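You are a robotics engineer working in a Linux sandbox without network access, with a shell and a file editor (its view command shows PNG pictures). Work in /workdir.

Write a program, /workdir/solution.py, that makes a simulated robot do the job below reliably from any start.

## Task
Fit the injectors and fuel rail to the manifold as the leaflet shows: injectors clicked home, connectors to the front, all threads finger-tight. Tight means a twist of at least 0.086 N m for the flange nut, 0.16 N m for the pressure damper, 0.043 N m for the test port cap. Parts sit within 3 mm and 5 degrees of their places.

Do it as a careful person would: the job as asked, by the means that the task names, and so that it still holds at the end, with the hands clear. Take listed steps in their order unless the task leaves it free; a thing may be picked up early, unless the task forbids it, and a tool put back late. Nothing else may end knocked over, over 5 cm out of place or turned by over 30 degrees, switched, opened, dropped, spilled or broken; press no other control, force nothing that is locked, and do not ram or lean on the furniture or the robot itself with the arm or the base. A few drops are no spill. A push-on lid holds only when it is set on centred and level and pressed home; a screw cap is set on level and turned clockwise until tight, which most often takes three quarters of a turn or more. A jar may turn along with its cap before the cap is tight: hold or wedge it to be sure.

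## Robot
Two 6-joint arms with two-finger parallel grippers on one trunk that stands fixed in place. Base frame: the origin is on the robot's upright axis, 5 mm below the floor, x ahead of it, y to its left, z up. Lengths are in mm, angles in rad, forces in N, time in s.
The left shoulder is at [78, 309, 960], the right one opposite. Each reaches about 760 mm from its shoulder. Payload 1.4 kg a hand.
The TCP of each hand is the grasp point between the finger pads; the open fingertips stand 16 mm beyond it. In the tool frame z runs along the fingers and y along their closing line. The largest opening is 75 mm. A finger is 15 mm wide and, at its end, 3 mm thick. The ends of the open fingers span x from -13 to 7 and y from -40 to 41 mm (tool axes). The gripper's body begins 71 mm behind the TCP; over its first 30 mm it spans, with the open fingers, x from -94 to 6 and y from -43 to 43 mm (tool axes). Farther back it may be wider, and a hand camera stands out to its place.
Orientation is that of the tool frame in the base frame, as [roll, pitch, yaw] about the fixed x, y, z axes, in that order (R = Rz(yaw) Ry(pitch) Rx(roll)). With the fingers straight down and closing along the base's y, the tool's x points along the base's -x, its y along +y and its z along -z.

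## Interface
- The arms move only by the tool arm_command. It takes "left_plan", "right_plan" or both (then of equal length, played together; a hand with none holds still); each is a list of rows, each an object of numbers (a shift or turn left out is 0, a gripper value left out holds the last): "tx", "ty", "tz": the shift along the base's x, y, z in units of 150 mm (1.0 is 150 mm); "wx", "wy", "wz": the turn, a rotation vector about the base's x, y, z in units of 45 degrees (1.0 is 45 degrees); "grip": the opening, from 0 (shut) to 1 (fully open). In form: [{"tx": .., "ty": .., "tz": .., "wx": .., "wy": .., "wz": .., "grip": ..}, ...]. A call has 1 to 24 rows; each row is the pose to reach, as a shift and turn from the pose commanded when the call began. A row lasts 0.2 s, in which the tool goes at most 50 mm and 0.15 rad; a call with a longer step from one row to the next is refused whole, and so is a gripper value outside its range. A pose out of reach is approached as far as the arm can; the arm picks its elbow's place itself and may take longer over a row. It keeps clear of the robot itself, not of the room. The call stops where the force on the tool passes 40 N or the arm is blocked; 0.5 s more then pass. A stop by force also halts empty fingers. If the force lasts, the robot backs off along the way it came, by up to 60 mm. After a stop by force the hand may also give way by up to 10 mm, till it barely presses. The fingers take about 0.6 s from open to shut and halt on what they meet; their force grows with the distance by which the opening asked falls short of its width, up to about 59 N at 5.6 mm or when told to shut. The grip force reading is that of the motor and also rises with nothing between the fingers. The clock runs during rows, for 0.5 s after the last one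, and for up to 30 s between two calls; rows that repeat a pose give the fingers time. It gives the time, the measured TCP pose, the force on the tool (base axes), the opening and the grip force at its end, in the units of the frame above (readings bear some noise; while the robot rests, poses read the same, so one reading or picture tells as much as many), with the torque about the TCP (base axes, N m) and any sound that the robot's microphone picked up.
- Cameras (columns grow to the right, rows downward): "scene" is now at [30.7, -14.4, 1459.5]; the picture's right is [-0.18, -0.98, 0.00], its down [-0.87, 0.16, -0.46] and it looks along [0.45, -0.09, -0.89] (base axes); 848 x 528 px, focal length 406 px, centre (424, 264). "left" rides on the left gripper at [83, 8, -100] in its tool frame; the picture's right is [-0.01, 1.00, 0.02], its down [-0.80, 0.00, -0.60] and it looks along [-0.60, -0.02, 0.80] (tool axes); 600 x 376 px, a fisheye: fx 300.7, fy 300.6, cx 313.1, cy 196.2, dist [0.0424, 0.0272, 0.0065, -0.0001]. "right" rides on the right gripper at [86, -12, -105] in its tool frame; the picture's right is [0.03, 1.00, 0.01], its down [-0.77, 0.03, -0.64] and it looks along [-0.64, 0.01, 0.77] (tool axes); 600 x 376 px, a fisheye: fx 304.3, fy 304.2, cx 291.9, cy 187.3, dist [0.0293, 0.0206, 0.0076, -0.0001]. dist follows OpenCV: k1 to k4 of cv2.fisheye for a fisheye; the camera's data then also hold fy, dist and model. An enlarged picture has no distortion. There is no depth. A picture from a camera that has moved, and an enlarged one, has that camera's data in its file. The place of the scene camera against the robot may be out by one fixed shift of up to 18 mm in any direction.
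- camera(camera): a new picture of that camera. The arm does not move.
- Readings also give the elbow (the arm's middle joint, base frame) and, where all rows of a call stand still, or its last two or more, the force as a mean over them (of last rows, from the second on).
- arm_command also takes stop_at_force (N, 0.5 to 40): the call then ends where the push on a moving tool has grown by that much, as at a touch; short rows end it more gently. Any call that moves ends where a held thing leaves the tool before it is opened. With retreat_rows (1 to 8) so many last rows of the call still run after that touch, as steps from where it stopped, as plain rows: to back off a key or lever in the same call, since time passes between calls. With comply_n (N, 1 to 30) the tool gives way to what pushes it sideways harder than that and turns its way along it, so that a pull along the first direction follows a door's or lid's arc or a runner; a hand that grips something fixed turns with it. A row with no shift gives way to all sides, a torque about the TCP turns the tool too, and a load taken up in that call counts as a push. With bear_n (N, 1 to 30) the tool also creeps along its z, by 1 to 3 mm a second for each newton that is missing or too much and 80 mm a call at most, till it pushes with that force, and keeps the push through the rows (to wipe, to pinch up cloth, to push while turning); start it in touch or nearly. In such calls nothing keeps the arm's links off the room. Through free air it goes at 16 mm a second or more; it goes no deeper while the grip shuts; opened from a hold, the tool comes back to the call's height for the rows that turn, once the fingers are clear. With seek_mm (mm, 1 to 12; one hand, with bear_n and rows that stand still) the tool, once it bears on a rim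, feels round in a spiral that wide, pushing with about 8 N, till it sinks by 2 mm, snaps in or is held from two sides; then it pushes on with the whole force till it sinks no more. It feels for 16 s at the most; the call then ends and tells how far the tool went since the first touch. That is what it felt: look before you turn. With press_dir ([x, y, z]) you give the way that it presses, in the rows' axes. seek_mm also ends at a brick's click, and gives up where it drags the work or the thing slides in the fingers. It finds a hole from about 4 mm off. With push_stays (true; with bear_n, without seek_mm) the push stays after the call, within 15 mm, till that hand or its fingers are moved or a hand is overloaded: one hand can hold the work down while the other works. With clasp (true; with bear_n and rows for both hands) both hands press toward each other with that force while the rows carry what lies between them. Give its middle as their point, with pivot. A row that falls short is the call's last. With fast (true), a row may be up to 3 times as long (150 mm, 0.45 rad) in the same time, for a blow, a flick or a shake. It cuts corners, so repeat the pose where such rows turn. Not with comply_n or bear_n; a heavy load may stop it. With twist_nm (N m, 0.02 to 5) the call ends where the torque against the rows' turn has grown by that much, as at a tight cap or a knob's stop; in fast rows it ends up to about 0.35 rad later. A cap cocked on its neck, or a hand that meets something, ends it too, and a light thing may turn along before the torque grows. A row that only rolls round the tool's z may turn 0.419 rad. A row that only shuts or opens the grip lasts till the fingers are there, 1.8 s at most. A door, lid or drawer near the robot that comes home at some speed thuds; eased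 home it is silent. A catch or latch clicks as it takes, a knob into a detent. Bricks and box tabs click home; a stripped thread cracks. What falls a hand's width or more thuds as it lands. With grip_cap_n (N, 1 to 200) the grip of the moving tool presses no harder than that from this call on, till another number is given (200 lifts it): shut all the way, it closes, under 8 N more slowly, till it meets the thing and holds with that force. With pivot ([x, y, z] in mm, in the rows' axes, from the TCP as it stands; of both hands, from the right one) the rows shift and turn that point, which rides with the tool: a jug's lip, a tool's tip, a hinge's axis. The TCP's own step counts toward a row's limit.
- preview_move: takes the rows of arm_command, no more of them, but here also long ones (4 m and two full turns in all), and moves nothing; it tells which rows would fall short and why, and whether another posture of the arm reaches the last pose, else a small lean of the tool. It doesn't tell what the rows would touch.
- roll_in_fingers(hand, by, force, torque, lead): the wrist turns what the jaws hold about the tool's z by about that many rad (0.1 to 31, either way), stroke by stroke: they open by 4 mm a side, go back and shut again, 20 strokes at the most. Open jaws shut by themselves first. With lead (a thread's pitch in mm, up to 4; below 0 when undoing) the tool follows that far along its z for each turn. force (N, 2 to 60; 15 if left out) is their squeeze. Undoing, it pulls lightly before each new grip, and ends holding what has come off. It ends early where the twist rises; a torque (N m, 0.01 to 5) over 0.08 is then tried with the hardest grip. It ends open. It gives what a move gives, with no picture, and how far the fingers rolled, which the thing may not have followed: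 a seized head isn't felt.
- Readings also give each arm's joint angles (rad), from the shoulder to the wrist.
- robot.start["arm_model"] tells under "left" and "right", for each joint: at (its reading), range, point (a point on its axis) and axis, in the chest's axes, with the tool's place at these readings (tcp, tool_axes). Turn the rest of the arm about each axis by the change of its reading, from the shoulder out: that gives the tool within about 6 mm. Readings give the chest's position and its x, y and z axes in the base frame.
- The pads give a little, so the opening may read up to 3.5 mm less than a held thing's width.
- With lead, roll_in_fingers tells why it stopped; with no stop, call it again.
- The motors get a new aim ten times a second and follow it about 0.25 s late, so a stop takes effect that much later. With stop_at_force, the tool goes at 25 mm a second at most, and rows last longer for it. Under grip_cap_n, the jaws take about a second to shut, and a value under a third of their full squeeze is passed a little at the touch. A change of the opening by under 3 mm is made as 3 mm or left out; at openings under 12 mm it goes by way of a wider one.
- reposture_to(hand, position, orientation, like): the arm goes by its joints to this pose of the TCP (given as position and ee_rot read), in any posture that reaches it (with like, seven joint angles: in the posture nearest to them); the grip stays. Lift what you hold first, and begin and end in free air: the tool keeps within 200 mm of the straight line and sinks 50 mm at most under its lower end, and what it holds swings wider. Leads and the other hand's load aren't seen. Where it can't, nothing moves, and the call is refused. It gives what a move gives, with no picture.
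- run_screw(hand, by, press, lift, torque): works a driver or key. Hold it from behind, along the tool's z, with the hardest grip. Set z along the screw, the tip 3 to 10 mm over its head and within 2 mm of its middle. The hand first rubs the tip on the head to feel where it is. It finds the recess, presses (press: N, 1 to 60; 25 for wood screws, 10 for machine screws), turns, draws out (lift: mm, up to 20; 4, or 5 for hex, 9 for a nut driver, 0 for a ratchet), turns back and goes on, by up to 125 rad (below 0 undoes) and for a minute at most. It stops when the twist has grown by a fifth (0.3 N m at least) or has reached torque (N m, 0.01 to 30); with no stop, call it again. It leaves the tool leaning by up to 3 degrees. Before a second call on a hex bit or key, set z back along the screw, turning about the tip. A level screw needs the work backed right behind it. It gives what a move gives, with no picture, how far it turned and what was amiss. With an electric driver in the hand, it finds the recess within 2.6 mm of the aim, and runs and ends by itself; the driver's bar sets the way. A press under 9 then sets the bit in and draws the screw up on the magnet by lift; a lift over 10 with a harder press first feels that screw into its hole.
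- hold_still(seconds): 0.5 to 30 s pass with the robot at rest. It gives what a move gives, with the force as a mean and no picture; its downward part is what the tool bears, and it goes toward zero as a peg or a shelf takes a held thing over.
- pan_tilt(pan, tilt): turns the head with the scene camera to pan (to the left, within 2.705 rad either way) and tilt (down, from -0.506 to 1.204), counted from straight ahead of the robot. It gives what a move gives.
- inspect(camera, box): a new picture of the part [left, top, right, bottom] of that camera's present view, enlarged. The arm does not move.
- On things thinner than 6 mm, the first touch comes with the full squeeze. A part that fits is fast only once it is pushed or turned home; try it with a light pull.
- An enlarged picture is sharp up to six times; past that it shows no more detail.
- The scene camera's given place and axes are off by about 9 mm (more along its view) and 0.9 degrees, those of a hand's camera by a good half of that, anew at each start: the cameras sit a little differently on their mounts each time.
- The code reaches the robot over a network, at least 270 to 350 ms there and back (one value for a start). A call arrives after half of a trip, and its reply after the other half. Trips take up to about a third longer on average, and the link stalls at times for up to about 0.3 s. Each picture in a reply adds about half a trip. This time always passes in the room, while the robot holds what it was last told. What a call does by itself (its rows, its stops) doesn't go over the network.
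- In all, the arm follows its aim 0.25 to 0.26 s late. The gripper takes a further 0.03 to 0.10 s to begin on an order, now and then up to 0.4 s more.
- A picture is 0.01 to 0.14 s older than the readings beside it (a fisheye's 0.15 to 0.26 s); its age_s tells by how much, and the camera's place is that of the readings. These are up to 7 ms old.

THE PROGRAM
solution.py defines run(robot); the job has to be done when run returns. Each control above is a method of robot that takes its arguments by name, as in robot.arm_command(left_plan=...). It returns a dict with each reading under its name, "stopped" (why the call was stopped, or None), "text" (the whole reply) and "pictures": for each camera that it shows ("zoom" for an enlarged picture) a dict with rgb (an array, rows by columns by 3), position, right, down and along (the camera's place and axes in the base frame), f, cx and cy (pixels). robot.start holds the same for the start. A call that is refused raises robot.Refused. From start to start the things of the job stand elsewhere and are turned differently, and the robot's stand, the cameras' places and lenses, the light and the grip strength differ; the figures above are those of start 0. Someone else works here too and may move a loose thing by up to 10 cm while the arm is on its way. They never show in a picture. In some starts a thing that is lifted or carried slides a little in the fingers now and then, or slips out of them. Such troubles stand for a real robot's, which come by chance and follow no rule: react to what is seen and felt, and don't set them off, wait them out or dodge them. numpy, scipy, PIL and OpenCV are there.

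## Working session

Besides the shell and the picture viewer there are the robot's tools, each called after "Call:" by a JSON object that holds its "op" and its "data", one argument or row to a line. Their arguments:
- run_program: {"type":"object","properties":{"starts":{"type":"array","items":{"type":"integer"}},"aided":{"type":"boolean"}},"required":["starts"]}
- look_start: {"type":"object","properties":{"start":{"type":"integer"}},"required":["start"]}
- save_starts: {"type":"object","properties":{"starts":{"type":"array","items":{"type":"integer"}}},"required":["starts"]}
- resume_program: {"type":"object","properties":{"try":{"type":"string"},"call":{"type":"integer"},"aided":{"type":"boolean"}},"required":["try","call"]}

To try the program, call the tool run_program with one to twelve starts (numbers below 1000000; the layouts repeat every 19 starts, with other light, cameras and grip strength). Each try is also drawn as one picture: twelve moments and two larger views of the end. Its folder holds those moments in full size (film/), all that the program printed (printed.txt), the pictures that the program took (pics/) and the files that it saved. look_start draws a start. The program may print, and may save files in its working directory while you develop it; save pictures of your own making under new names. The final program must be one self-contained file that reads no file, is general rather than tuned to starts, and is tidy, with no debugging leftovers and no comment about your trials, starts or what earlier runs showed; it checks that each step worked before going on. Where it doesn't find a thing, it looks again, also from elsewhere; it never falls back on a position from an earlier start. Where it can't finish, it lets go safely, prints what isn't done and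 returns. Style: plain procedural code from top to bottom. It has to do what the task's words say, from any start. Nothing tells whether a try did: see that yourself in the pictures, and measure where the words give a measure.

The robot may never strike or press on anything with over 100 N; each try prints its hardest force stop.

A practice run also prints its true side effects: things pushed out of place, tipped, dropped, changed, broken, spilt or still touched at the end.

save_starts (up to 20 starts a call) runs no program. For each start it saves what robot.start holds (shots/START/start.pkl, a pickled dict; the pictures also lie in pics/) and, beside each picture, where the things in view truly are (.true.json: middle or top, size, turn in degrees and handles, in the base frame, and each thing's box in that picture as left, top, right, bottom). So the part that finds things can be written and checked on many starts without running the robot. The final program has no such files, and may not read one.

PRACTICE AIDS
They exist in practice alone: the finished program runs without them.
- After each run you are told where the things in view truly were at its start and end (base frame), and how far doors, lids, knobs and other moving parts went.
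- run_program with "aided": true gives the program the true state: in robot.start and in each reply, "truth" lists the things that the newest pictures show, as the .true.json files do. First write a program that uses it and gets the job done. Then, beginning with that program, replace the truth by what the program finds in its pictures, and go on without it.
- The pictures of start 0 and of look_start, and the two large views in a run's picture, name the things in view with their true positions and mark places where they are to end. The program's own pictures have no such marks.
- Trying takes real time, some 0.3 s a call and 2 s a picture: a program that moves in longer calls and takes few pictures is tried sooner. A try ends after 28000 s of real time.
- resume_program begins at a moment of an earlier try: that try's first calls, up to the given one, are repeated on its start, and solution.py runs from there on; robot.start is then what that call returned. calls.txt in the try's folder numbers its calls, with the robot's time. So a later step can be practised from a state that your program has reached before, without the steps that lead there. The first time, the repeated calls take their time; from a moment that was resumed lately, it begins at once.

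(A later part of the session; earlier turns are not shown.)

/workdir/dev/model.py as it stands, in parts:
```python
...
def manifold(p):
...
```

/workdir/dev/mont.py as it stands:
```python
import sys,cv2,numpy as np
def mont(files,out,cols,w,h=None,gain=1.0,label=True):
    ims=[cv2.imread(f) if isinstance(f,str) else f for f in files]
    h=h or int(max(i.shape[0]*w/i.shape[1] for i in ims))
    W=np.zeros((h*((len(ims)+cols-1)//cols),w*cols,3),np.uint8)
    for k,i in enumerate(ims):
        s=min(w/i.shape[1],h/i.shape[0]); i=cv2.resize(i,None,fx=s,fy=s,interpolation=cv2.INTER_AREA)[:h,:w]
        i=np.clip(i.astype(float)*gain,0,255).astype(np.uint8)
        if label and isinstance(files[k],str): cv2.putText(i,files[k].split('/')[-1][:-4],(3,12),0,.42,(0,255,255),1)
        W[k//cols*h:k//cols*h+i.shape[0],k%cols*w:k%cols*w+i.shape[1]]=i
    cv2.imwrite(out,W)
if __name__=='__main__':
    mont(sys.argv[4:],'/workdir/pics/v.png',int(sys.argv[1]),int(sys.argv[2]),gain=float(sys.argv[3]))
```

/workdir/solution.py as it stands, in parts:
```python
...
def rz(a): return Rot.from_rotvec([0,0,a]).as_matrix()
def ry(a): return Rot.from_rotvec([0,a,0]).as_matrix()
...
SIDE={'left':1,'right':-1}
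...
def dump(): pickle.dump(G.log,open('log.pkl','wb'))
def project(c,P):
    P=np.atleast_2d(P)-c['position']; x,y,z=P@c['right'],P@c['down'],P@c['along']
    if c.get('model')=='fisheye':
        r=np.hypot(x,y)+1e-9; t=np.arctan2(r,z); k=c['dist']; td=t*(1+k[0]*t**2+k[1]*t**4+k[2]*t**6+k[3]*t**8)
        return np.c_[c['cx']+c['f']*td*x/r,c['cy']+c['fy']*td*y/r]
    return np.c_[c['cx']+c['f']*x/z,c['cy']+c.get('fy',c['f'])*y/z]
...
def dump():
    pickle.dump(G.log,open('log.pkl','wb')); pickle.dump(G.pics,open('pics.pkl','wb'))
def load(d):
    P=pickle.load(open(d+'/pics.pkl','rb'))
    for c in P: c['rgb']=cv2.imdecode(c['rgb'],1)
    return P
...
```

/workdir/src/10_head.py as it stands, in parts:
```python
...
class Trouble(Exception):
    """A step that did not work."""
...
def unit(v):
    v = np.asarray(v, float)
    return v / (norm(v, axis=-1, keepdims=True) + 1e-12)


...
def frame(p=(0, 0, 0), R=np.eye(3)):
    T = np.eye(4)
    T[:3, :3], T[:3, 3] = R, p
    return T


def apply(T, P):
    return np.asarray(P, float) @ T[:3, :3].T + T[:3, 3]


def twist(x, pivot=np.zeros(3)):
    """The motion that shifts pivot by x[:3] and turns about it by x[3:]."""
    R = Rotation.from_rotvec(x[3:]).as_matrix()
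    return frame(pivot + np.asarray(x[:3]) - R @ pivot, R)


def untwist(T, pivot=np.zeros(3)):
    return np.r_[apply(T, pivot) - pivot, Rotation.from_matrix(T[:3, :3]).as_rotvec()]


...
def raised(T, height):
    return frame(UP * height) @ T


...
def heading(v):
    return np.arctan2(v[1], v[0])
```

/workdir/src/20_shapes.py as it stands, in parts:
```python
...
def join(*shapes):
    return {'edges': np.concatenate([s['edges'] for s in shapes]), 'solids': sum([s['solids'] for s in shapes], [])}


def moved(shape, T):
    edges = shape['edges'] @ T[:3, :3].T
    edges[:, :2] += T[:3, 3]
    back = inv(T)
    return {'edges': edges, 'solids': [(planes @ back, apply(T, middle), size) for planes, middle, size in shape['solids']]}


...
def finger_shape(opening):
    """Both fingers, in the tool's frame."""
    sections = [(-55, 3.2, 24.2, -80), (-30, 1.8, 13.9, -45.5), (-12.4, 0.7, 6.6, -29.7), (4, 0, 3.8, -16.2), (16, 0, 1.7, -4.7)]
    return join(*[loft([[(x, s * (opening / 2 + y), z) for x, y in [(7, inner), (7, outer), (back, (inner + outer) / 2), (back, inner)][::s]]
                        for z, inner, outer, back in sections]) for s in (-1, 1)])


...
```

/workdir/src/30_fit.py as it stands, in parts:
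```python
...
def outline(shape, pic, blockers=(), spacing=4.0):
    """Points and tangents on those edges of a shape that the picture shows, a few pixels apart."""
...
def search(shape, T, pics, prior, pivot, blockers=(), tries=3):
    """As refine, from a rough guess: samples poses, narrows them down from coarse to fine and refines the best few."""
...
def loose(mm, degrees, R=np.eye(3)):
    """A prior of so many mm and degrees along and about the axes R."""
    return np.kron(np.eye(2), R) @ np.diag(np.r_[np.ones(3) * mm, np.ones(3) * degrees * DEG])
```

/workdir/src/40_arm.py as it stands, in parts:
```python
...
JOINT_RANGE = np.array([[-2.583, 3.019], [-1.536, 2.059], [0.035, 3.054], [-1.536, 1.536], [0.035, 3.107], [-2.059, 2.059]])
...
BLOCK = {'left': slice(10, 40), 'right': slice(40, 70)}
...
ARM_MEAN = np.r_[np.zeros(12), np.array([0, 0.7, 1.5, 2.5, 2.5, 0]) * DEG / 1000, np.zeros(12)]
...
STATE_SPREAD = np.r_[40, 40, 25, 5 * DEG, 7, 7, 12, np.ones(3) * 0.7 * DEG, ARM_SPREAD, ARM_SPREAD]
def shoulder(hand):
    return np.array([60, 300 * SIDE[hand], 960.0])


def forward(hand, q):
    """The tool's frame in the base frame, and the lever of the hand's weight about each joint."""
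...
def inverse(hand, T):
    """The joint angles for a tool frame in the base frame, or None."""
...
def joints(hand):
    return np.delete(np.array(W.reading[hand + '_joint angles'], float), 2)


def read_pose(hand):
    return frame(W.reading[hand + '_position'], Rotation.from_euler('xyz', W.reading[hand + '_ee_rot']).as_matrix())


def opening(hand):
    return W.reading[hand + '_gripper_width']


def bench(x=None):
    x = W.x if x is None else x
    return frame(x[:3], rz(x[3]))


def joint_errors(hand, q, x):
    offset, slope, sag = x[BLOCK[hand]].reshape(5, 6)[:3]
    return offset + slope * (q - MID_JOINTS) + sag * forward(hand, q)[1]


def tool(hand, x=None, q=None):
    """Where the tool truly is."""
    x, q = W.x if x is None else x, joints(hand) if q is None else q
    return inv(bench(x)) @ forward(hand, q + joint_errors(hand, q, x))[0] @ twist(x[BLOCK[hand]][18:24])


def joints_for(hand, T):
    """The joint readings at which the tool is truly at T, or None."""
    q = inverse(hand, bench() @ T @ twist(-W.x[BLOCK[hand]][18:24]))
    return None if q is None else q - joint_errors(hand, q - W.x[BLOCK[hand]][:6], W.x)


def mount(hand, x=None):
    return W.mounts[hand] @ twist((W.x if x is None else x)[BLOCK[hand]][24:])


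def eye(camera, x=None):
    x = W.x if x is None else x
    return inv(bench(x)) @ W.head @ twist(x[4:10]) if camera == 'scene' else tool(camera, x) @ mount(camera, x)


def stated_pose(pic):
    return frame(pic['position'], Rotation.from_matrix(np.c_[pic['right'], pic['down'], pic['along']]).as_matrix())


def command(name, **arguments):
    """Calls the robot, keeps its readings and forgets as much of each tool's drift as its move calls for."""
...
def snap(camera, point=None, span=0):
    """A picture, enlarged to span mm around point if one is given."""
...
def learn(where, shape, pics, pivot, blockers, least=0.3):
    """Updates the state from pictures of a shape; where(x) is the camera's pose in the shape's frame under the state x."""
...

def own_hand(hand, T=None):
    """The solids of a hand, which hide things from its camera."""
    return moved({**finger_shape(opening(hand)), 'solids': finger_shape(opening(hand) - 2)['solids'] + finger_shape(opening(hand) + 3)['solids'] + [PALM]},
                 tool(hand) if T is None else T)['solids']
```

```bash
cd /workdir/src && python - <<'E'
s=open('40_arm.py').read()
s=s.replace('''def tool(hand, x=None, q=None):
    """Where the tool truly is."""
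    x, q = W.x if x is None else x, joints(hand) if q is None else q
    return inv(bench(x)) @ forward(hand, q + joint_errors(hand, q, x))[0] @ twist(x[BLOCK[hand]][18:24])
''','''def tool_at(hand, q, x):
    """Where the tool truly is at the joint readings q, under the state x."""
    return inv(bench(x)) @ forward(hand, q + joint_errors(hand, q, x))[0] @ twist(x[BLOCK[hand]][18:24])


def tool(hand, x=None):
    """Where the tool truly is now; the pose reads finer than the joints do."""
    q = joints(hand)
    return tool_at(hand, q, W.x if x is None else x) @ inv(forward(hand, q)[0]) @ read_pose(hand)
''')
s=s[:s.index('def own_hand')]+'''def own_hand(hand):
    """The solids of a hand, which hide things from its camera."""
    solids = finger_shape(opening(hand) - 1)['solids'] + finger_shape(opening(hand) + 2)['solids'] + [PALM]
    return moved({'edges': np.zeros((0, 4, 3)), 'solids': solids}, tool(hand))['solids']


'''
open('40_arm.py','w').write(s)
E
cat > 50_move.py <<'E'
# ---------------------------------------------------------------- room to move

# Upright prisms with round corners: middle x and y, half lengths of the inner rectangle, radius of the corners, top.
FIXED = np.array([(39, 0, 70, 195, 0, 14), (20, 0, 38, 172, 0, 25), (97, 0, 5, 161, 0, 73), (18.7, 245, 90, 18.3, 0, 23.5), (-106, -10, 17, 80, 0, 42)]
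                 + [row for y in BOSSES for row in [(0, y, 0, 0, 15, BOSS_TOP), (68, y, 24, 0, 18, 67), (45, y, 0, 0, 18, 55)]]
                 + [row for x, y in STUDS for row in [(x, y, 0, 0, 10.5, POST_TOP), (x, y, 0, 0, 4, STUD_TOP)]])
# Upright posts that cover a part: a point of the part, a radius, and how far the top is over that point.
POSTS = {kind: [(0, 0, height / 2, radius, height / 2)] for kind, (radius, height) in SIZES.items()}
POSTS['injector'] = [(0, 0, 8, 8, 5), (0, 0, 26, 10.6, 10.6), (0, 0, 42, 10.6, 10.6), (0, 0, 56, 7, 7), (0, 0, 66, 7, 7), (18, 0, 45, 9, 8)]
POSTS['rail'] = ([(0, y, 24.5, 12, 10) for y in range(-150, 151, 12)] + [(x, y, 31, 13, 3) for x in (22, 38) for y in (-88, 88)]
                 + [(0, -136, 40, 7, 6.5), (0, 130, 40, 4, 6), (0, 168, 24.5, 8, 8), (0, 182, 24.5, 7, 5)])


def obstacles(without=()):
    rows = []
    for part in W.parts:
        if part.T is not None and not any(part is other for other in without):
            for *point, radius, over in POSTS[part.kind]:
                x, y, z = apply(part.T, point)
                if part.T[2, 2] < 0.9 and part.kind != 'injector':
                    radius, over = np.hypot(radius, over), radius
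                rows.append((x, y, 0, 0, radius, z + over))
    return np.r_[FIXED, np.reshape(rows, (-1, 6))]


def hand_points(width):
    """Points on a hand, in the tool's frame, each with the room that it is to be given."""
    points = []
    for z in [16, 12, 8, 3, -3, -10, -18, -26, -35, -45, -55]:
        back, outer = np.interp(z, [-55, -30, -12, 16], [-80, -46, -30, -5]), np.interp(z, [-55, -12, 16], [24, 6.6, 2])
        for x in np.linspace(back, 7, 3 + int((16 - z) / 9)):
            points += [(x, s * (width / 2 + y), z, max(0, 5 - z) / 15) for s in (-1, 1) for y in (0, outer)]
    points += [(x, y, -68, 6) for x in np.linspace(-94, 6, 8) for y in np.linspace(-62, 62, 9)]
    points += [(x, y, z, 6) for x in (-94, 6) for y in np.linspace(-50, 50, 6) for z in (-85, -105)]
    points += [(x, y, z, 6) for x in (64, 84, 106) for y in (-30, -10, 10, 30) for z in (-84, -104, -126)]
    points += [(x, y, z, 8) for x in (-84, -4, 35) for y in (-30, 0, 30) for z in (-120, -150, -185)]
    return np.array(points)


def clearance(points, T, things):
    """How much more room than they need the points have, when carried by the frame T."""
    P = apply(T, points[:, :3])
    low, high = P.min(0), P.max(0)
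    reach = things[:, 2:4] + things[:, 4:5] + 30
    things = things[np.all((things[:, :2] + reach > low[:2]) & (things[:, :2] - reach < high[:2]), axis=1) & (things[:, 5] + 30 > low[2])]
    aside = norm(np.maximum(abs(P[:, None, :2] - things[:, :2]) - things[:, 2:4], 0), axis=2) - things[:, 4]
    above = P[:, 2:] - things[:, 5]
    room = np.where((aside > 0) & (above > 0), np.hypot(aside, above), np.maximum(aside, above)).min(1, initial=30)
    based = apply(bench(), P)
    trunk = np.maximum(np.maximum(based[:, 0] - 160, based[:, 2] - 900), abs(based[:, 1]) - 470)
    return (np.minimum(np.minimum(room, P[:, 2]), trunk) - points[:, 3]).min()


def strain(hand, T):
    """How awkward a pose is for an arm: 0 is easy, infinite is out of reach."""
    q = joints_for(hand, T)
    if q is None:
        return np.inf
    spare = np.minimum(q - JOINT_RANGE[:, 0], JOINT_RANGE[:, 1] - q) - [0.1, 0.1, 0.45, 0.06, 0.3, 0.06]
    return np.inf if spare.min() < 0 else (np.maximum(0, 1 - spare / 0.4) ** 2).sum() + 0.3 * (q[4] - np.pi / 2) ** 2


# ---------------------------------------------------------------- moving

def row(step, width=None):
    values = dict(zip(['tx', 'ty', 'tz', 'wx', 'wy', 'wz'], map(float, np.r_[step[:3] / 150, step[3:] / (np.pi / 4)])))
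    return values if width is None else {**values, 'grip': float(np.clip(width / 75, 0, 1))}


def follow(hand, path, width=None, **options):
    """Takes a hand through a list of joint readings."""
    for k in range(0, len(path), 20):
        rows = [row(gap(read_pose(hand), forward(hand, q)[0]), width) for q in path[k:k + 20]]
        if command('arm_command', **{hand + '_plan': rows}, **options)['stopped']:
            return False
    return True


def nudge(hand, step, rows=1, width=None, **options):
    """Shifts and turns a hand by a step given in the bench's axes."""
    step = np.kron(np.eye(2), bench()[:3, :3]) @ np.r_[step, np.zeros(6 - len(step))]
    rows = max(rows, int(np.ceil(norm(step[:3]) / 45)), int(np.ceil(norm(step[3:]) / 0.14)))
    return command('arm_command', **{hand + '_plan': [row(step * k / rows, width) for k in range(1, rows + 1)]}, **options)


def glide(hand, T, within=2.0, width=None, speed=25, **options):
    """Takes a hand straight to T, and goes after what it falls short by. Tells whether nothing stopped it."""
    for attempt in range(4):
        if joints_for(hand, T) is None:
            raise Trouble('a pose is out of reach')
        step = gap(read_pose(hand), forward(hand, joints_for(hand, T))[0])
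        if attempt and max(norm(step[:3]), 100 * norm(step[3:]) - 1) < within:
            break
        rows = int(np.clip(np.ceil(max(norm(step[:3]) / speed, norm(step[3:]) / 0.12)), 1, 24))
        if command('arm_command', **{hand + '_plan': [row(step * k / rows, width) for k in range(1, rows + 1)]}, **options)['stopped']:
            return False
    return True


def between(hand, q0, q1):
    """Joint readings from q0 to q1, a row's way apart."""
    count = 1
    while True:
        path = [q0 + (q1 - q0) * k / count for k in range(count + 1)]
        poses = [forward(hand, q)[0] for q in path]
        steps = np.array([gap(a, b) for a, b in zip(poses, poses[1:])])
        longest = max(norm(steps[:, :3], axis=1).max() / 42, norm(steps[:, 3:], axis=1).max() / 0.135)
        if longest <= 1:
            return path[1:]
        count = int(np.ceil(count * longest))


def lifted(hand, T, height):
    """Joint readings for T raised to that height, drawn toward the shoulder as far as needed, or None."""
    inward = unit((apply(inv(bench()), shoulder(hand)) - T[:3, 3]) * [1, 1, 0])
    for back in range(0, 80, 10):
        higher = frame(UP * max(0, height - T[2, 3]) + inward * back) @ T
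        if strain(hand, higher) < np.inf:
            return joints_for(hand, higher)
    return None


def carried_points(hand, width):
    points = hand_points(width)
    if W.held[hand]:
        corners = apply(W.held[hand].in_hand, SHAPES[W.held[hand].kind]['edges'][::9, 0])
        points = np.r_[points, np.c_[corners, np.zeros(len(corners))]]
    return points


def travel(hand, goal, width=None):
    """Takes a hand to the frame or joint readings goal, as high over the things in its way as needed."""
    q0, q1 = joints(hand), goal if goal.ndim == 1 else joints_for(hand, goal)
    points, things = carried_points(hand, max(opening(hand), width or 0)), obstacles()
    ends = [tool_at(hand, q, W.x) for q in (q0, q1)]
    spare = [clearance(points, T, things) for T in ends]
    for height in [0, 90, 130, 170, 210, 250, 290]:
        stops = [q0] + [q if T[2, 3] >= height else lifted(hand, T, height) for q, T in zip((q0, q1), ends)] + [q1]
        if any(q is None for q in stops):
            continue
        legs = [(a, b) for a, b in zip(stops, stops[1:]) if a is not b]
        poses = (tool_at(hand, a + (b - a) * s, W.x) for a, b in legs for s in np.linspace(0, 1, 3 * len(between(hand, a, b)) + 1))
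        if all(clearance(points, T, things) >= min([14] + [room - 1 + norm(gap(T, end)[:3]) / 8 for room, end in zip(spare, ends)]) for T in poses):
            path = sum([between(hand, a, b) + [b] for a, b in legs], [])[:-1]
            if not follow(hand, path, width):
                raise Trouble('the arm was stopped on its way')
            return
    raise Trouble('no free way for the arm')


def park(hand):
    s = SIDE[hand]
    if norm(joints(hand) - inverse(hand, frame((200, 520 * s, 1030), rz(s) @ DOWN))) > 0.1:
        travel(hand, inverse(hand, frame((200, 520 * s, 1030), rz(s) @ DOWN)))


def set_jaws(hand, width, force=200):
    return command('arm_command', **{hand + '_plan': [row(np.zeros(6), width)]}, grip_cap_n=force)


DOWN = np.diag([-1.0, 1, -1])
PAD = np.array([0, 0, 12.0])  # the point between the fingertips that a part is held at


def pointing(azimuth, tilt):
    """The tool's axes with the fingers closing level, and leaning out toward azimuth by tilt."""
    return rz(azimuth) @ ry(-tilt) @ DOWN


E
cat > 60_see.py <<'E'
# ---------------------------------------------------------------- looking

def placed(parts):
    return [moved(SHAPES[part.kind], part.T) for part in parts if part.T is not None]


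def blockers(hand, without=None):
    """All that hides things from a hand's camera, but for the manifold and the part without."""
    solids = own_hand(hand) + sum([shape['solids'] for shape in placed(part for part in W.parts if part is not without)], [])
    if W.held[hand] and W.held[hand] is not without:
        solids += moved(SHAPES[W.held[hand].kind], tool(hand) @ W.held[hand].in_hand)['solids']
    return solids


def take_bearings(hand, pics, pivot):
    """Learns from pictures of the manifold where the hand is."""
    return learn(lambda x: eye(hand, x), MANIFOLD, pics, pivot, blockers(hand))


def calibrate(hand):
    """Learns how the camera sits from its own fingers, and the joints' errors from views of the manifold."""
    for width in (20, 45, 75):
        set_jaws(hand, width)
        pic = snap(hand, tool(hand)[:3, 3], 60 + width)
        learn(lambda x: mount(hand, x), finger_shape(opening(hand)), [pic], np.zeros(3), [PALM])
    random, views = np.random.default_rng(1), []
    for _ in range(1500):
        R = pointing(random.uniform(-np.pi, np.pi), random.uniform(-10, 45) * DEG)
        T = frame((random.uniform(-160, 120), random.uniform(-260, 260), random.uniform(200, 240)), R)
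        seen = apply(inv(T @ mount(hand)), [(x, y, 40) for x in (0, 90) for y in BOSSES])
        share = np.mean((abs(seen[:, 0]) < seen[:, 2]) & (abs(seen[:, 1]) < 0.6 * seen[:, 2]) & (seen[:, 2] < 420))
        if share > 0.6 and strain(hand, T) < 1 and clearance(hand_points(75), T, obstacles()) > 22:
            views.append(joints_for(hand, T))
    if not views:
        return False
    done = [np.median(views, axis=0)]
    for k in range(5):
        distance = np.min([norm(views - q, axis=1) for q in done], axis=0)
        done.append(views[distance.argmax() if k else distance.argmin()])
        travel(hand, done[-1])
        take_bearings(hand, [snap(hand)], np.array([40, 0, 40.0]))
    park(hand)
    return True


def locate(hand, part, pics, spread):
    """Fits a part that rests somewhere. Tells whether it is there."""
    middle = apply(part.T, (0, 0, SIZES[part.kind][1] / 2))
    pics = [{**pic, 'T': eye(hand)} for pic in pics]
    fit = search(SHAPES[part.kind], part.T, pics, spread, middle, blockers(hand, part) + MANIFOLD['solids'])
    DEBUG('locate', fit, part, pics)
    if fit.quality > 0.35 and fit.count > 25:
        part.T = fit.T
        return True
    return False


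def locate_in_hand(hand, pics, spread):
    """Fits the part that a hand holds. Tells whether it is as expected."""
    part = W.held[hand]
    T = tool(hand)
    pics = [{**pic, 'T': eye(hand)} for pic in pics]
    fit = search(SHAPES[part.kind], T @ part.in_hand, pics, np.kron(np.eye(2), T[:3, :3]) @ spread, apply(T, PAD), blockers(hand, part) + MANIFOLD['solids'])
    DEBUG('held', fit, part, pics)
    if fit.quality > 0.3 and fit.count > 25:
        part.in_hand = inv(T) @ fit.T
        return True
    return False


E
cat > ../dev/dbg.py <<'E'
# ---------------------------------------------------------------- development only
import pickle, time, os
np.set_printoptions(precision=2, suppress=True, linewidth=200)
D = SimpleNamespace(n=0, calls=0, pics=[], t0=time.time())
def deg(x): return np.r_[x[:3], np.degrees(x[3:])]
def overlay(name, pic, shape, solids=()):
    im = np.ascontiguousarray(np.clip(pic['rgb'][:, :, ::-1] * 1.4, 0, 255).astype(np.uint8))
    P = outline(shape, pic, solids, 5)[0]
    if len(P):
        for u, v in project(pic, P): im[int(round(v)), int(round(u))] = (0, 255, 0)
    D.n += 1
    cv2.imwrite(f'o{D.n:03d}_{name}.jpg', im, [cv2.IMWRITE_JPEG_QUALITY, 92])
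def DEBUG(what, fit, *a):
    if what == 'learn':
        print(f'  [{D.calls}] learn q={fit.quality:.2f} n={fit.count} |x|={norm(fit.x):.1f}', deg(untwist(fit.T, a[0])), 'sd', np.sqrt(np.diag(fit.spread))[:3], '' if a[1] else 'REJECTED')
    elif what == 'locate':
        overlay('locate_' + a[0].kind, a[1][-1], moved(SHAPES[a[0].kind], fit.T))
        print(f'  [{D.calls}] locate {a[0].kind} o{D.n} q={fit.quality:.2f} n={fit.count}', deg(gap(a[0].T, fit.T)), fit.T[:3, 3])
    elif what == 'held':
        hand = [h for h in SIDE if W.held[h] is a[0]][0]
        overlay('held_' + a[0].kind, a[1][-1], moved(SHAPES[a[0].kind], fit.T))
        print(f'  [{D.calls}] held {a[0].kind} o{D.n} q={fit.quality:.2f} n={fit.count}', deg(gap(a[0].in_hand, inv(tool(hand)) @ fit.T)), 'sd', np.sqrt(np.diag(fit.spread))[:3])
def say(*a): print(f'[{D.calls}]', *a)
class Counting:
    def __init__(self, robot): self.robot, self.start = robot, robot.start
    def __getattr__(self, name):
        def call(**k):
            D.calls += 1
            r = getattr(self.robot, name)(**k)
            if 'truth' in r: D.truth = r['truth']
            if r.get('stopped'): say('stopped:', r['stopped'])
            extra = [l for l in r['text'].split('\n') if not l.startswith(('time', 'left', 'right', 'chest', 'head', 'truth', 'pictures', 'stopped'))]
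            if extra and name not in ('camera', 'inspect'): say('  text:', ' | '.join(extra)[:400])
            return r
        return call
def checkpoint(name):
    state = {k: v for k, v in vars(W).items() if k != 'robot'}
    pickle.dump((state, D.calls, D.n), open(f'ck_{name}.pkl', 'wb')); say('CHECKPOINT', name, 'real', round(time.time() - D.t0))
def restore(robot, path):
    state, D.calls, D.n = pickle.load(open(path, 'rb'))
    vars(W).update(state); W.robot = Counting(robot)
def tell(hand, label=''):
    r = W.reading; T = tool(hand)
    say(label, 'pad', apply(T, PAD), 'F', bench()[:3, :3].T @ r[hand + '_ft_force'], 'tq', np.array(r[hand + '_ft_torque']), 'w', opening(hand), 'g', r[hand + '_grip_force'],
        *(['part', (T @ W.held[hand].in_hand)[:3, 3], 'axis', np.degrees((T @ W.held[hand].in_hand)[:2, 2])] if W.held[hand] else []))
KINDS = {'injector seal': 'seal', 'rail spacer': 'spacer', 'flange nut': 'nut', 'test port cap': 'cap', 'pressure damper': 'damper', 'orange injector': 'injector', 'fuel rail': 'rail'}
def true_bench(truth):
    rail = [t for t in truth if t['name'] == 'fuel rail'][0]
    A = rz(np.radians(rail['yaw'] + 90)); O = np.array(rail['centre'], float); O[2] = rail['foot_top_z'][0] - 5
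    return frame(O + A @ [86.6, -5.2, 0], A)
def true_parts(truth, M):
    parts = []
    for t in truth:
        if t['name'] in KINDS:
            kind = KINDS[t['name']]; p = apply(inv(M), t['centre']); yaw = np.radians(t['yaw']) - heading(M[:3, 0])
            T = frame((*p[:2], 0), rz(yaw + (np.pi / 6 if kind == 'nut' else 0)))
            if kind == 'rail': T = frame(RAIL_STAND)
            if kind == 'injector':
                R = rz(yaw - np.pi / 2); T = frame(np.r_[p[:2], 4.5] - R @ [8, 0, 0], R)
            parts.append(SimpleNamespace(kind=kind, T=T, in_hand=None, home=False))
    return parts
def begin_aided(robot):
    W.robot, W.reading = Counting(robot), robot.start
    W.lenses = robot.start['pictures']; W.head = stated_pose(W.lenses['scene'])
    W.mounts = {hand: inv(read_pose(hand)) @ stated_pose(W.lenses[hand]) for hand in SIDE}
    W.held = {hand: None for hand in SIDE}
    M = D.M = true_bench(robot.start['truth'])
    W.x = np.r_[M[:3, 3], heading(M[:3, 0]), np.zeros(6), ARM_MEAN, ARM_MEAN]; W.P = np.diag(STATE_SPREAD ** 2)
    W.parts = true_parts(robot.start['truth'], M)
    for hand in SIDE: park(hand)
    learn(lambda x: eye('scene', x), MANIFOLD, [snap('scene', np.array([10, 30, 30.]), 340)], np.array([40, 0, 40.]), [])
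    snap('scene')
    W.parts = true_parts(D.truth, M)
    for hand in SIDE: calibrate(hand)
    show_state(M)
def show_state(M=None):
    sd = np.sqrt(np.diag(W.P))
    say('bench', W.x[:3], np.degrees(W.x[3]), 'sd', sd[:3], *(['true', M[:3, 3], np.degrees(heading(M[:3, 0]))] if M is not None else []))
    for hand in SIDE:
        b = W.x[BLOCK[hand]].reshape(5, 6)
        say(hand, 'off', np.degrees(b[0]), 'slope', np.degrees(b[1]), 'sag', np.degrees(b[2]) * 1000, 'mount', deg(b[4]))


E
cat > ../dev/x1.py <<'E'
def run(robot):
    begin_aided(robot)
    checkpoint('cal')
    say(os.getcwd(), os.path.exists('/workdir/dev/dbg.py'))
E
cat > ../mk.sh <<'E'
#!/bin/bash
# development build: src + debugging helpers + the given experiment
cd /workdir && cat src/[1-8]*.py dev/dbg.py $1 > solution.py && python -m py_compile solution.py && wc -l solution.py
E
chmod +x ../mk.sh; ../mk.sh dev/x1.py
```

```text
861 solution.py
```

Call:
{"op": "run_program", "data": {
  "starts": [3],
  "aided": true
}}

```text
start 3: the program ran to its end; ended at 19 s after 16 calls; force stops 0; side effects: none; picture: runs/008_start3/film.png
truly, at the start (base frame, mm): injector seal middle [484.0, -213.0, 740.0], turned 88.0 degrees; injector seal middle [602.0, 254.0, 740.0], turned -10.0 degrees; injector seal middle [421.0, 415.0, 740.0], turned -143.0 degrees; injector seal middle [454.0, -291.0, 740.0], turned -98.0 degrees; fuel rail middle [378.0, 51.0, 762.0], turned -86.0 degrees; rail spacer middle [638.0, -45.0, 746.0], turned -128.0 degrees; rail spacer middle [452.0, -189.0, 746.0], turned 179.0 degrees; orange injector middle [394.0, 300.0, 776.0], turned -156.0 degrees; orange injector middle [441.0, 304.0, 776.0], turned -168.0 degrees; orange injector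 middle [485.0, 306.0, 776.0], turned -150.0 degrees; orange injector middle [532.0, 310.0, 776.0], turned -164.0 degrees; flange nut middle [598.0, 325.0, 739.0], turned -94.0 degrees; flange nut middle [564.0, 417.0, 739.0], turned 171.0 degrees; pressure damper middle [350.0, -276.0, 753.0], turned 172.0 degrees; test port cap middle [332.0, -125.0, 742.0], turned 165.0 degrees
truly, at the end (base frame, mm): injector seal middle [484.0, -213.0, 740.0], turned 88.0 degrees; injector seal middle [602.0, 254.0, 740.0], turned -10.0 degrees; injector seal middle [421.0, 415.0, 740.0], turned -143.0 degrees; injector seal middle [454.0, -291.0, 740.0], turned -98.0 degrees; fuel rail middle [378.0, 51.0, 762.0], turned -86.0 degrees; rail spacer middle [638.0, -45.0, 746.0], turned -128.0 degrees; rail spacer middle [452.0, -189.0, 746.0], turned 179.0 degrees; orange injector middle [394.0, 300.0, 776.0], turned -156.0 degrees; orange injector middle [441.0, 304.0, 776.0], turned -168.0 degrees; orange injector middle [485.0, 306.0, 776.0], turned -150.0 degrees; orange injector middle [532.0, 310.0, 776.0], turned -164.0 degrees; flange nut middle [598.0, 325.0, 739.0], turned -94.0 degrees; flange nut middle [564.0, 417.0, 739.0], turned 171.0 degrees; pressure damper middle [350.0, -276.0, 753.0], turned 172.0 degrees; test port cap middle [332.0, -125.0, 742.0], turned 165.0 degrees
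  [3] learn q=0.66 n=3502 |x|=2.2 [-1.61 14.73 10.62  1.48 -0.43 -0.12] sd [0.17 0.07 0.26] 
  [6] learn q=0.51 n=556 |x|=1.0 [ 0.41 -0.33 -4.3   0.06  0.03 -0.32] sd [0.22 0.03 0.41] 
  [8] learn q=0.54 n=411 |x|=1.7 [ 0.14  0.   -0.35 -0.03  0.13  0.03] sd [0.13 0.04 0.26] 
  [10] learn q=0.57 n=294 |x|=1.6 [ 0.09 -0.04 -0.29 -0.02 -0.    0.03] sd [0.11 0.06 0.21] 
  [12] learn q=0.59 n=554 |x|=1.3 [-0.43  0.66 -3.86 -0.16 -0.2  -0.37] sd [0.21 0.05 0.37] 
  [14] learn q=0.53 n=426 |x|=2.5 [-0.19  0.05  0.07  0.05  0.09  0.05] sd [0.12 0.04 0.23] 
  [16] learn q=0.50 n=308 |x|=1.6 [-0.12 -0.01 -0.04  0.01 -0.02  0.  ] sd [0.1  0.05 0.19] 
[16] bench [458.79  48.84 739.39] 3.891335155680688 sd [ 8.28  8.57 10.05] true [464.75  51.85 734.  ] 4.0
[16] left off [-0. -0. -0. -0. -0. -0.] slope [-0. -0. -0. -0. -0. -0.] sag [ 0.   0.7  1.5  2.5  2.5 -0. ] mount [ 0.68 -2.65  4.45 -0.16 -0.14  0.23]
[16] right off [-0. -0. -0. -0. -0. -0.] slope [-0. -0. -0. -0. -0. -0.] sag [ 0.   0.7  1.5  2.5  2.5 -0. ] mount [ 0.03 -2.74  2.45  0.14 -0.26  0.2 ]
[16] CHECKPOINT cal real 14
[16] /workdir/runs/008_start3 True
```

```bash
cd /workdir && sed -i 's/obstacles()) > 22/obstacles()) > 18/' src/60_see.py && cat > dev/x1.py <<'E'
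def grasp_frame(azimuth, tilt, low):
    R = pointing(azimuth, tilt)
    depth = 4 * np.cos(tilt) + max(7 * np.sin(tilt), -5 * np.sin(tilt))
    return frame(UP * (low + depth) - R @ PAD, R)
def backed(T, by): return T @ frame((0, 0, -by))
def cost(hand, T, width, things, lift):
    c = strain(hand, T)
    if c < np.inf: c = max(c, strain(hand, backed(T, 40)), strain(hand, raised(T, lift)))
    if c == np.inf: return c
    room = min(clearance(hand_points(width), P, things) for P in (T, backed(T, 15), backed(T, 40)))
    return c + max(0, 1 - room / 5) if room > 0 else np.inf
def plan(part, goal, low, width):
    things = obstacles([part]); best = []
    for hand in SIDE:
        for tilt in np.radians([0, 10, 20, 30, 40]):
            ends = []
            for T, lift in ((part.T, 30), (goal, 25)):
                ends.append(min((cost(hand, frame(T[:3, 3]) @ grasp_frame(a, tilt, low), width, things, lift), a) for a in np.arange(-12, 12) * np.pi / 12))
            best.append((ends[0][0] + ends[1][0] + 2 * tilt ** 2, hand, tilt, ends[0][1], ends[1][1]))
    return min(best)
def pick(hand, part, a, tilt, low, width, force=200):
    G = grasp_frame(a, tilt, low)
    travel(hand, backed(frame(part.T[:3, 3]) @ G, 40), width)
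    mid = apply(part.T, (0, 0, SIZES[part.kind][1] / 2))
    pics = [snap(hand), snap(hand, mid, 70)]
    take_bearings(hand, pics[:1], mid)
    locate(hand, part, pics[1:], loose([6, 6, 2], [.4, .4, .01]))
    T = frame(part.T[:3, 3]) @ G
    glide(hand, backed(T, 12), 1.5); glide(hand, T, 0.7); say('grasp err', deg(gap(tool(hand), T))); tell(hand, 'at')
    pic = snap(hand, apply(tool(hand), PAD), 60); locate(hand, part, [pic], loose([1.5, 1.5, 1.5], [.4, .4, .01]))
    set_jaws(hand, 0, force); tell(hand, 'shut')
    part.in_hand = inv(tool(hand)) @ part.T; part.in_hand[1, 3] = 0; part.T = None; W.held[hand] = part
    nudge(hand, UP * 30, 3); tell(hand, 'up')
def hover(hand, goal, a, tilt, low, height):
    part = W.held[hand]
    travel(hand, raised(frame(goal[:3, 3]) @ grasp_frame(a, tilt, low), height + 15))
    for h, k in ((height + 15, 0), (height, 1), (height, 2)):
        pics = [snap(hand), snap(hand, apply(tool(hand), PAD) - UP * 10, 75)]
        take_bearings(hand, pics, goal[:3, 3])
        locate_in_hand(hand, pics[1:], loose([1, .3, 1], [.7, 2, .01]))
        now = tool(hand) @ part.in_hand
        axis = np.cross(now[:3, 2], UP)
        want = frame(goal[:3, 3] + UP * height, Rotation.from_rotvec(axis).as_matrix() @ now[:3, :3])
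        say('hover err', deg(gap(now, want)))
        if k < 2: glide(hand, want @ inv(part.in_hand), 0.5)
    tell(hand, 'hover')
def run(robot):
    begin_aided(robot)
    checkpoint('cal')
    goal = frame((0, -132, BOSS_TOP - 5))
    seals = [p for p in W.parts if p.kind == 'seal']
    best, i = min((plan(p, goal, 5.5, 34), i) for i, p in enumerate(seals)); say(best, i)
    _, hand, tilt, a0, a1 = best
    pick(hand, seals[i], a0, tilt, 5.5, 34)
    hover(hand, goal, a1, tilt, 5.5, 9)
    W.hand = hand
    checkpoint('hover')
    for k in range(12):
        nudge(hand, -UP * 1.5); tell(hand)
    pic = snap(hand, apply(tool(hand), PAD), 75); take_bearings(hand, [pic], goal[:3, 3]); locate_in_hand(hand, [pic], loose([1, .3, 2], [.7, 2, .01])); tell(hand)
    set_jaws(hand, 34); glide(hand, backed(tool(hand), 40))
    part = W.held[hand]; W.held[hand] = None; part.T = goal
    pics = [snap(hand), snap(hand, goal[:3, 3], 60)]; take_bearings(hand, pics, goal[:3, 3]); locate(hand, part, pics[1:], loose([1, 1, 3], [2, 2, .01]))
E
./mk.sh dev/x1.py
```

```text
920 solution.py
```

Call:
{"op": "run_program", "data": {
  "starts": [3],
  "aided": true
}}

```text
start 3: the program ran to its end; ended at 128 s after 87 calls; force stops 0; side effects: none; picture: runs/009_start3/film.png
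truly, at the start (base frame, mm): injector seal middle [484.0, -213.0, 740.0], turned 88.0 degrees; injector seal middle [602.0, 254.0, 740.0], turned -10.0 degrees; injector seal middle [421.0, 415.0, 740.0], turned -143.0 degrees; injector seal middle [454.0, -291.0, 740.0], turned -98.0 degrees; fuel rail middle [378.0, 51.0, 762.0], turned -86.0 degrees; rail spacer middle [638.0, -45.0, 746.0], turned -128.0 degrees; rail spacer middle [452.0, -189.0, 746.0], turned 179.0 degrees; orange injector middle [394.0, 300.0, 776.0], turned -156.0 degrees; orange injector middle [441.0, 304.0, 776.0], turned -168.0 degrees; orange injector middle [485.0, 306.0, 776.0], turned -150.0 degrees; orange injector middle [532.0, 310.0, 776.0], turned -164.0 degrees; flange nut middle [598.0, 325.0, 739.0], turned -94.0 degrees; flange nut middle [564.0, 417.0, 739.0], turned 171.0 degrees; pressure damper middle [350.0, -276.0, 753.0], turned 172.0 degrees; test port cap middle [332.0, -125.0, 742.0], turned 165.0 degrees
truly, at the end (base frame, mm): injector seal middle [474.0, -80.0, 788.0], turned 87.0 degrees; injector seal middle [602.0, 254.0, 740.0], turned -10.0 degrees; injector seal middle [421.0, 415.0, 740.0], turned -143.0 degrees; injector seal middle [454.0, -291.0, 740.0], turned -98.0 degrees; fuel rail middle [378.0, 51.0, 762.0], turned -86.0 degrees; rail spacer middle [638.0, -45.0, 746.0], turned -128.0 degrees; rail spacer middle [452.0, -189.0, 746.0], turned 179.0 degrees; orange injector middle [394.0, 300.0, 776.0], turned -156.0 degrees; orange injector middle [441.0, 304.0, 776.0], turned -168.0 degrees; orange injector middle [485.0, 306.0, 776.0], turned -150.0 degrees; orange injector middle [532.0, 310.0, 776.0], turned -164.0 degrees; flange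 nut middle [598.0, 325.0, 739.0], turned -94.0 degrees; flange nut middle [564.0, 417.0, 739.0], turned 171.0 degrees; pressure damper middle [350.0, -276.0, 753.0], turned 172.0 degrees; test port cap middle [332.0, -125.0, 742.0], turned 165.0 degrees; leaflet middle [793.0, 98.0, 867.0], turned -74.0 degrees
.46]
[68] hover err [-0.62  0.6   0.03 -0.12  0.02  0.  ]
[68] hover pad [   0.49 -132.53   65.61] F [-2.28 -0.93  0.3 ] tq [-0.02 -0.03  0.01] w 15.7 g 53.4 part [   0.62 -132.6    55.07] axis [-0.02 -0.12]
[68] CHECKPOINT hover real 75
[69]  pad [   0.1  -132.04   63.94] F [-2.6  -1.21  0.3 ] tq [-0.03 -0.05  0.05] w 15.7 g 52.9 part [   0.19 -132.12   53.4 ] axis [ 0.2  -0.05]
[70]  pad [   0.68 -132.24   62.74] F [-0.44 -0.47 -0.4 ] tq [-0.03 -0.01 -0.01] w 15.7 g 53.0 part [   0.78 -132.31   52.2 ] axis [ 0.09 -0.09]
[71]  pad [   0.8  -132.53   61.64] F [ 0.16 -0.51  0.1 ] tq [-0.04  0.04 -0.01] w 15.7 g 53.1 part [   0.91 -132.6    51.1 ] axis [ 0.09 -0.09]
[72]  pad [   0.72 -132.52   60.96] F [-0.11 -0.09  3.6 ] tq [-0.03  0.03 -0.02] w 15.7 g 53.1 part [   0.82 -132.6    50.42] axis [ 0.09 -0.09]
[73]  pad [   0.69 -132.37   60.78] F [ 0.75 -0.66  4.1 ] tq [ 0.   -0.02  0.01] w 15.7 g 52.9 part [   0.79 -132.42   50.24] axis [ 0.12 -0.21]
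[74]  pad [   0.42 -132.16   60.37] F [ 0.58 -0.24  5.2 ] tq [-0.05  0.03  0.03] w 15.7 g 53.0 part [   0.49 -132.21   49.83] axis [ 0.24 -0.23]
[75]  pad [  -0.12 -130.77   59.2 ] F [-3.23 -1.66  6.4 ] tq [-0.11  0.03  0.02] w 15.7 g 53.4 part [  -0.05 -130.78   48.66] axis [ 0.29 -0.46]
[76]  pad [  -0.   -131.07   58.92] F [-2.48 -0.92  8.4 ] tq [-0.08  0.    0.02] w 15.7 g 53.0 part [   0.06 -131.08   48.37] axis [ 0.35 -0.45]
[77]  pad [  -0.06 -131.47   58.42] F [-1.33 -0.3   8.5 ] tq [-0.04 -0.02  0.01] w 15.7 g 52.5 part [  -0.01 -131.48   47.87] axis [ 0.4  -0.43]
[78]  pad [  -0.5  -130.8    57.86] F [-2.7 -2.5 10.8] tq [-0.02  0.01 -0.01] w 15.7 g 53.6 part [  -0.46 -130.79   47.32] axis [ 0.43 -0.55]
[79]  pad [  -0.49 -130.65   57.25] F [-0.41 -1.37 12.7 ] tq [-0.07  0.04  0.03] w 15.7 g 53.5 part [  -0.47 -130.6    46.71] axis [ 0.54 -0.76]
[80]  pad [  -0.6  -130.65   56.18] F [-0.34 -0.58 12.6 ] tq [-0.11  0.06 -0.02] w 15.7 g 52.8 part [  -0.58 -130.57   45.64] axis [ 0.52 -0.95]
  [81] learn q=0.21 n=1294 |x|=4.7 [-0.98  0.42 -0.05  0.01  0.06 -0.03] sd [0.04 0.09 0.14] REJECTED
  [81] held seal o6 q=0.23 n=249 [-0.2  -0.13  0.55 -0.04  0.62  0.  ] sd [0.25 0.56 0.85]
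[81]  pad [  -0.6  -130.65   56.18] F [-0.34 -0.58 12.6 ] tq [-0.11  0.06 -0.02] w 15.7 g 52.8 part [  -0.58 -130.57   45.64] axis [ 0.52 -0.95]
  [87] learn q=0.53 n=2609 |x|=3.8 [-0.66  1.02  0.87 -0.03  0.18 -0.08] sd [0.02 0.05 0.1 ] 
  [87] locate seal o7 q=0.62 n=511 [0.19 0.5  2.24 1.29 0.22 0.  ] [   0.19 -131.5    48.34]
```

```bash
cd /workdir && head -n 42 runs/009_start3/printed.txt; python dev/mont.py 4 380 1 runs/009_start3/o*.jpg
```

```text
  [3] learn q=0.65 n=3506 |x|=2.2 [-1.6  14.72 10.61  1.49 -0.43 -0.11] sd [0.17 0.07 0.26] 
  [6] learn q=0.52 n=556 |x|=1.0 [ 0.4  -0.33 -4.27  0.05  0.03 -0.33] sd [0.22 0.03 0.4 ] 
  [8] learn q=0.53 n=411 |x|=1.7 [ 0.13 -0.01 -0.35 -0.03  0.12  0.02] sd [0.13 0.04 0.26] 
  [10] learn q=0.57 n=294 |x|=1.6 [ 0.1  -0.04 -0.3  -0.02 -0.01  0.03] sd [0.11 0.06 0.2 ] 
  [12] learn q=0.55 n=926 |x|=2.6 [12.13 -1.37  0.89 -2.86 -1.64  3.73] sd [0.49 0.24 0.84] 
  [14] learn q=0.63 n=1177 |x|=1.3 [ 1.72  0.02  2.97 -0.19 -0.25 -0.21] sd [0.16 0.27 0.48] 
  [17] learn q=0.57 n=1361 |x|=3.0 [-2.03 -4.69 -1.5  -0.43  0.18 -0.57] sd [0.26 0.2  0.37] 
  [20] learn q=0.51 n=855 |x|=2.0 [ 0.94 -3.35  1.74 -0.09  0.   -0.28] sd [0.19 0.57 0.52] 
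  [22] learn q=0.55 n=1056 |x|=1.2 [-0.42  0.1  -1.12  0.23 -0.03 -0.08] sd [0.49 0.27 0.39] 
  [25] learn q=0.59 n=555 |x|=1.2 [-0.4   0.66 -3.91 -0.17 -0.21 -0.35] sd [0.2  0.05 0.37] 
  [27] learn q=0.53 n=427 |x|=2.5 [-0.22  0.05  0.13  0.04  0.11  0.03] sd [0.12 0.04 0.24] 
  [29] learn q=0.50 n=308 |x|=1.7 [-0.13 -0.02 -0.04  0.01 -0.02  0.  ] sd [0.1  0.05 0.19] 
  [31] learn q=0.49 n=1244 |x|=1.7 [25.92 -7.    2.95 -0.21 -3.1  -1.78] sd [0.42 0.28 0.5 ] 
  [33] learn q=0.51 n=1196 |x|=1.9 [ 1.57  1.86  1.17  0.37 -0.2  -0.15] sd [0.15 0.25 0.46] 
  [36] learn q=0.56 n=1090 |x|=1.2 [-0.74  1.45  1.14  0.3   0.04 -0.05] sd [0.47 0.22 0.39] 
  [38] learn q=0.51 n=1151 |x|=0.6 [ 1.04  0.51  0.24  0.07 -0.01 -0.03] sd [0.45 0.42 0.42] 
  [40] learn q=0.53 n=1088 |x|=3.6 [ 2.11  3.93  3.49  0.3  -0.28  0.08] sd [0.14 0.41 0.38] 
[42] bench [450.24  56.55 738.15] 4.267150301597121 sd [1.1  1.71 2.41] true [464.75  51.85 734.  ] 4.0
[42] left off [ 0.63 -0.23 -0.66  3.96  2.43 -1.95] slope [ 0.09  0.06 -0.1  -0.16 -0.21  0.11] sag [ 0.    0.69  1.6   3.54  3.8  -0.  ] mount [ 0.71 -3.    4.5  -0.36 -0.15  0.24]
[42] right off [ 0.21  0.03 -1.12  3.85 -1.6  -1.42] slope [-0.16  0.09 -0.5  -0.24  0.24  0.02] sag [ 0.    0.91  1.92  4.45  1.71 -0.  ] mount [ 0.03 -2.77  2.36  0.11 -0.26  0.2 ]
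[42] CHECKPOINT cal real 46
[42] (np.float64(0.618576773963346), 'right', np.float64(0.0), np.float64(-1.3089969389957472), np.float64(-1.3089969389957472)) 0
  [45] learn q=0.59 n=260 |x|=1.3 [-0.91 -0.1  -0.73 -0.06  0.15  0.11] sd [0.7  0.17 0.75] 
  [45] locate seal o1 q=0.72 n=479 [ 0.59  0.19 -0.3  -0.21  0.13 -0.  ] [   1.32 -265.36   -0.3 ]
[50] grasp err [-0.12  0.06 -0.44 -0.03  0.14 -0.04]
[50] at pad [   1.46 -265.42    9.64] F [-3.06 -0.68  1.3 ] tq [ 0.01 -0.05  0.05] w 33.6 g 0.1
  [51] locate seal o2 q=0.68 n=545 [ 0.    0.12 -0.32 -0.04  0.13  0.  ] [   1.32 -265.25   -0.62]
[52] shut pad [   1.91 -264.93    9.92] F [-0.25  0.62 -0.6 ] tq [-0.01 -0.05 -0.04] w 15.7 g 53.0
[53] up pad [   0.03 -264.19   39.25] F [-0.08  0.31 -1.  ] tq [ 0.01 -0.05  0.  ] w 15.7 g 52.9 part [   0.09 -264.34   28.71] axis [0.39 0.34]
  [56] learn q=0.48 n=2282 |x|=3.8 [-0.42  0.41 -0.95  0.15  0.53  0.29] sd [0.03 0.05 0.11] 
  [56] held seal o3 q=0.21 n=320 [-0.22  0.01  0.5   0.09  0.74 -0.  ] sd [0.15 0.32 0.47]
[56] hover err [ -1.32   0.09 -15.81   0.28   0.03  -0.  ]
  [62] learn q=0.54 n=2384 |x|=3.0 [-0.    0.28  0.62  0.11  0.1  -0.05] sd [0.03 0.05 0.09] 
  [62] held seal o4 q=0.21 n=323 [ 0.36  0.2  -0.14 -0.15  1.02 -0.  ] sd [0.15 0.31 0.46]
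[62] hover err [ 0.29  1.    1.61  0.   -0.18  0.  ]
  [68] learn q=0.54 n=2391 |x|=2.6 [-0.28  0.43 -0.19  0.05  0.04  0.06] sd [0.03 0.05 0.08] 
  [68] held seal o5 q=0.20 n=320 [-0.09 -0.    0.34  0.06  0.63  0.  ] sd [0.15 0.31 0.46]
[68] hover err [-0.62  0.6   0.03 -0.12  0.02  0.  ]
[68] hover pad [   0.49 -132.53   65.61] F [-2.28 -0.93  0.3 ] tq [-0.02 -0.03  0.01] w 15.7 g 53.4 part [   0.62 -132.6    55.07] axis [-0.02 -0.12]
[68] CHECKPOINT hover real 75
[69]  pad [   0.1  -132.04   63.94] F [-2.6  -1.21  0.3 ] tq [-0.03 -0.05  0.05] w 15.7 g 52.9 part [   0.19 -132.12   53.4 ] axis [ 0.2  -0.05]
[70]  pad [   0.68 -132.24   62.74] F [-0.44 -0.47 -0.4 ] tq [-0.03 -0.01 -0.01] w 15.7 g 53.0 part [   0.78 -132.31   52.2 ] axis [ 0.09 -0.09]
```

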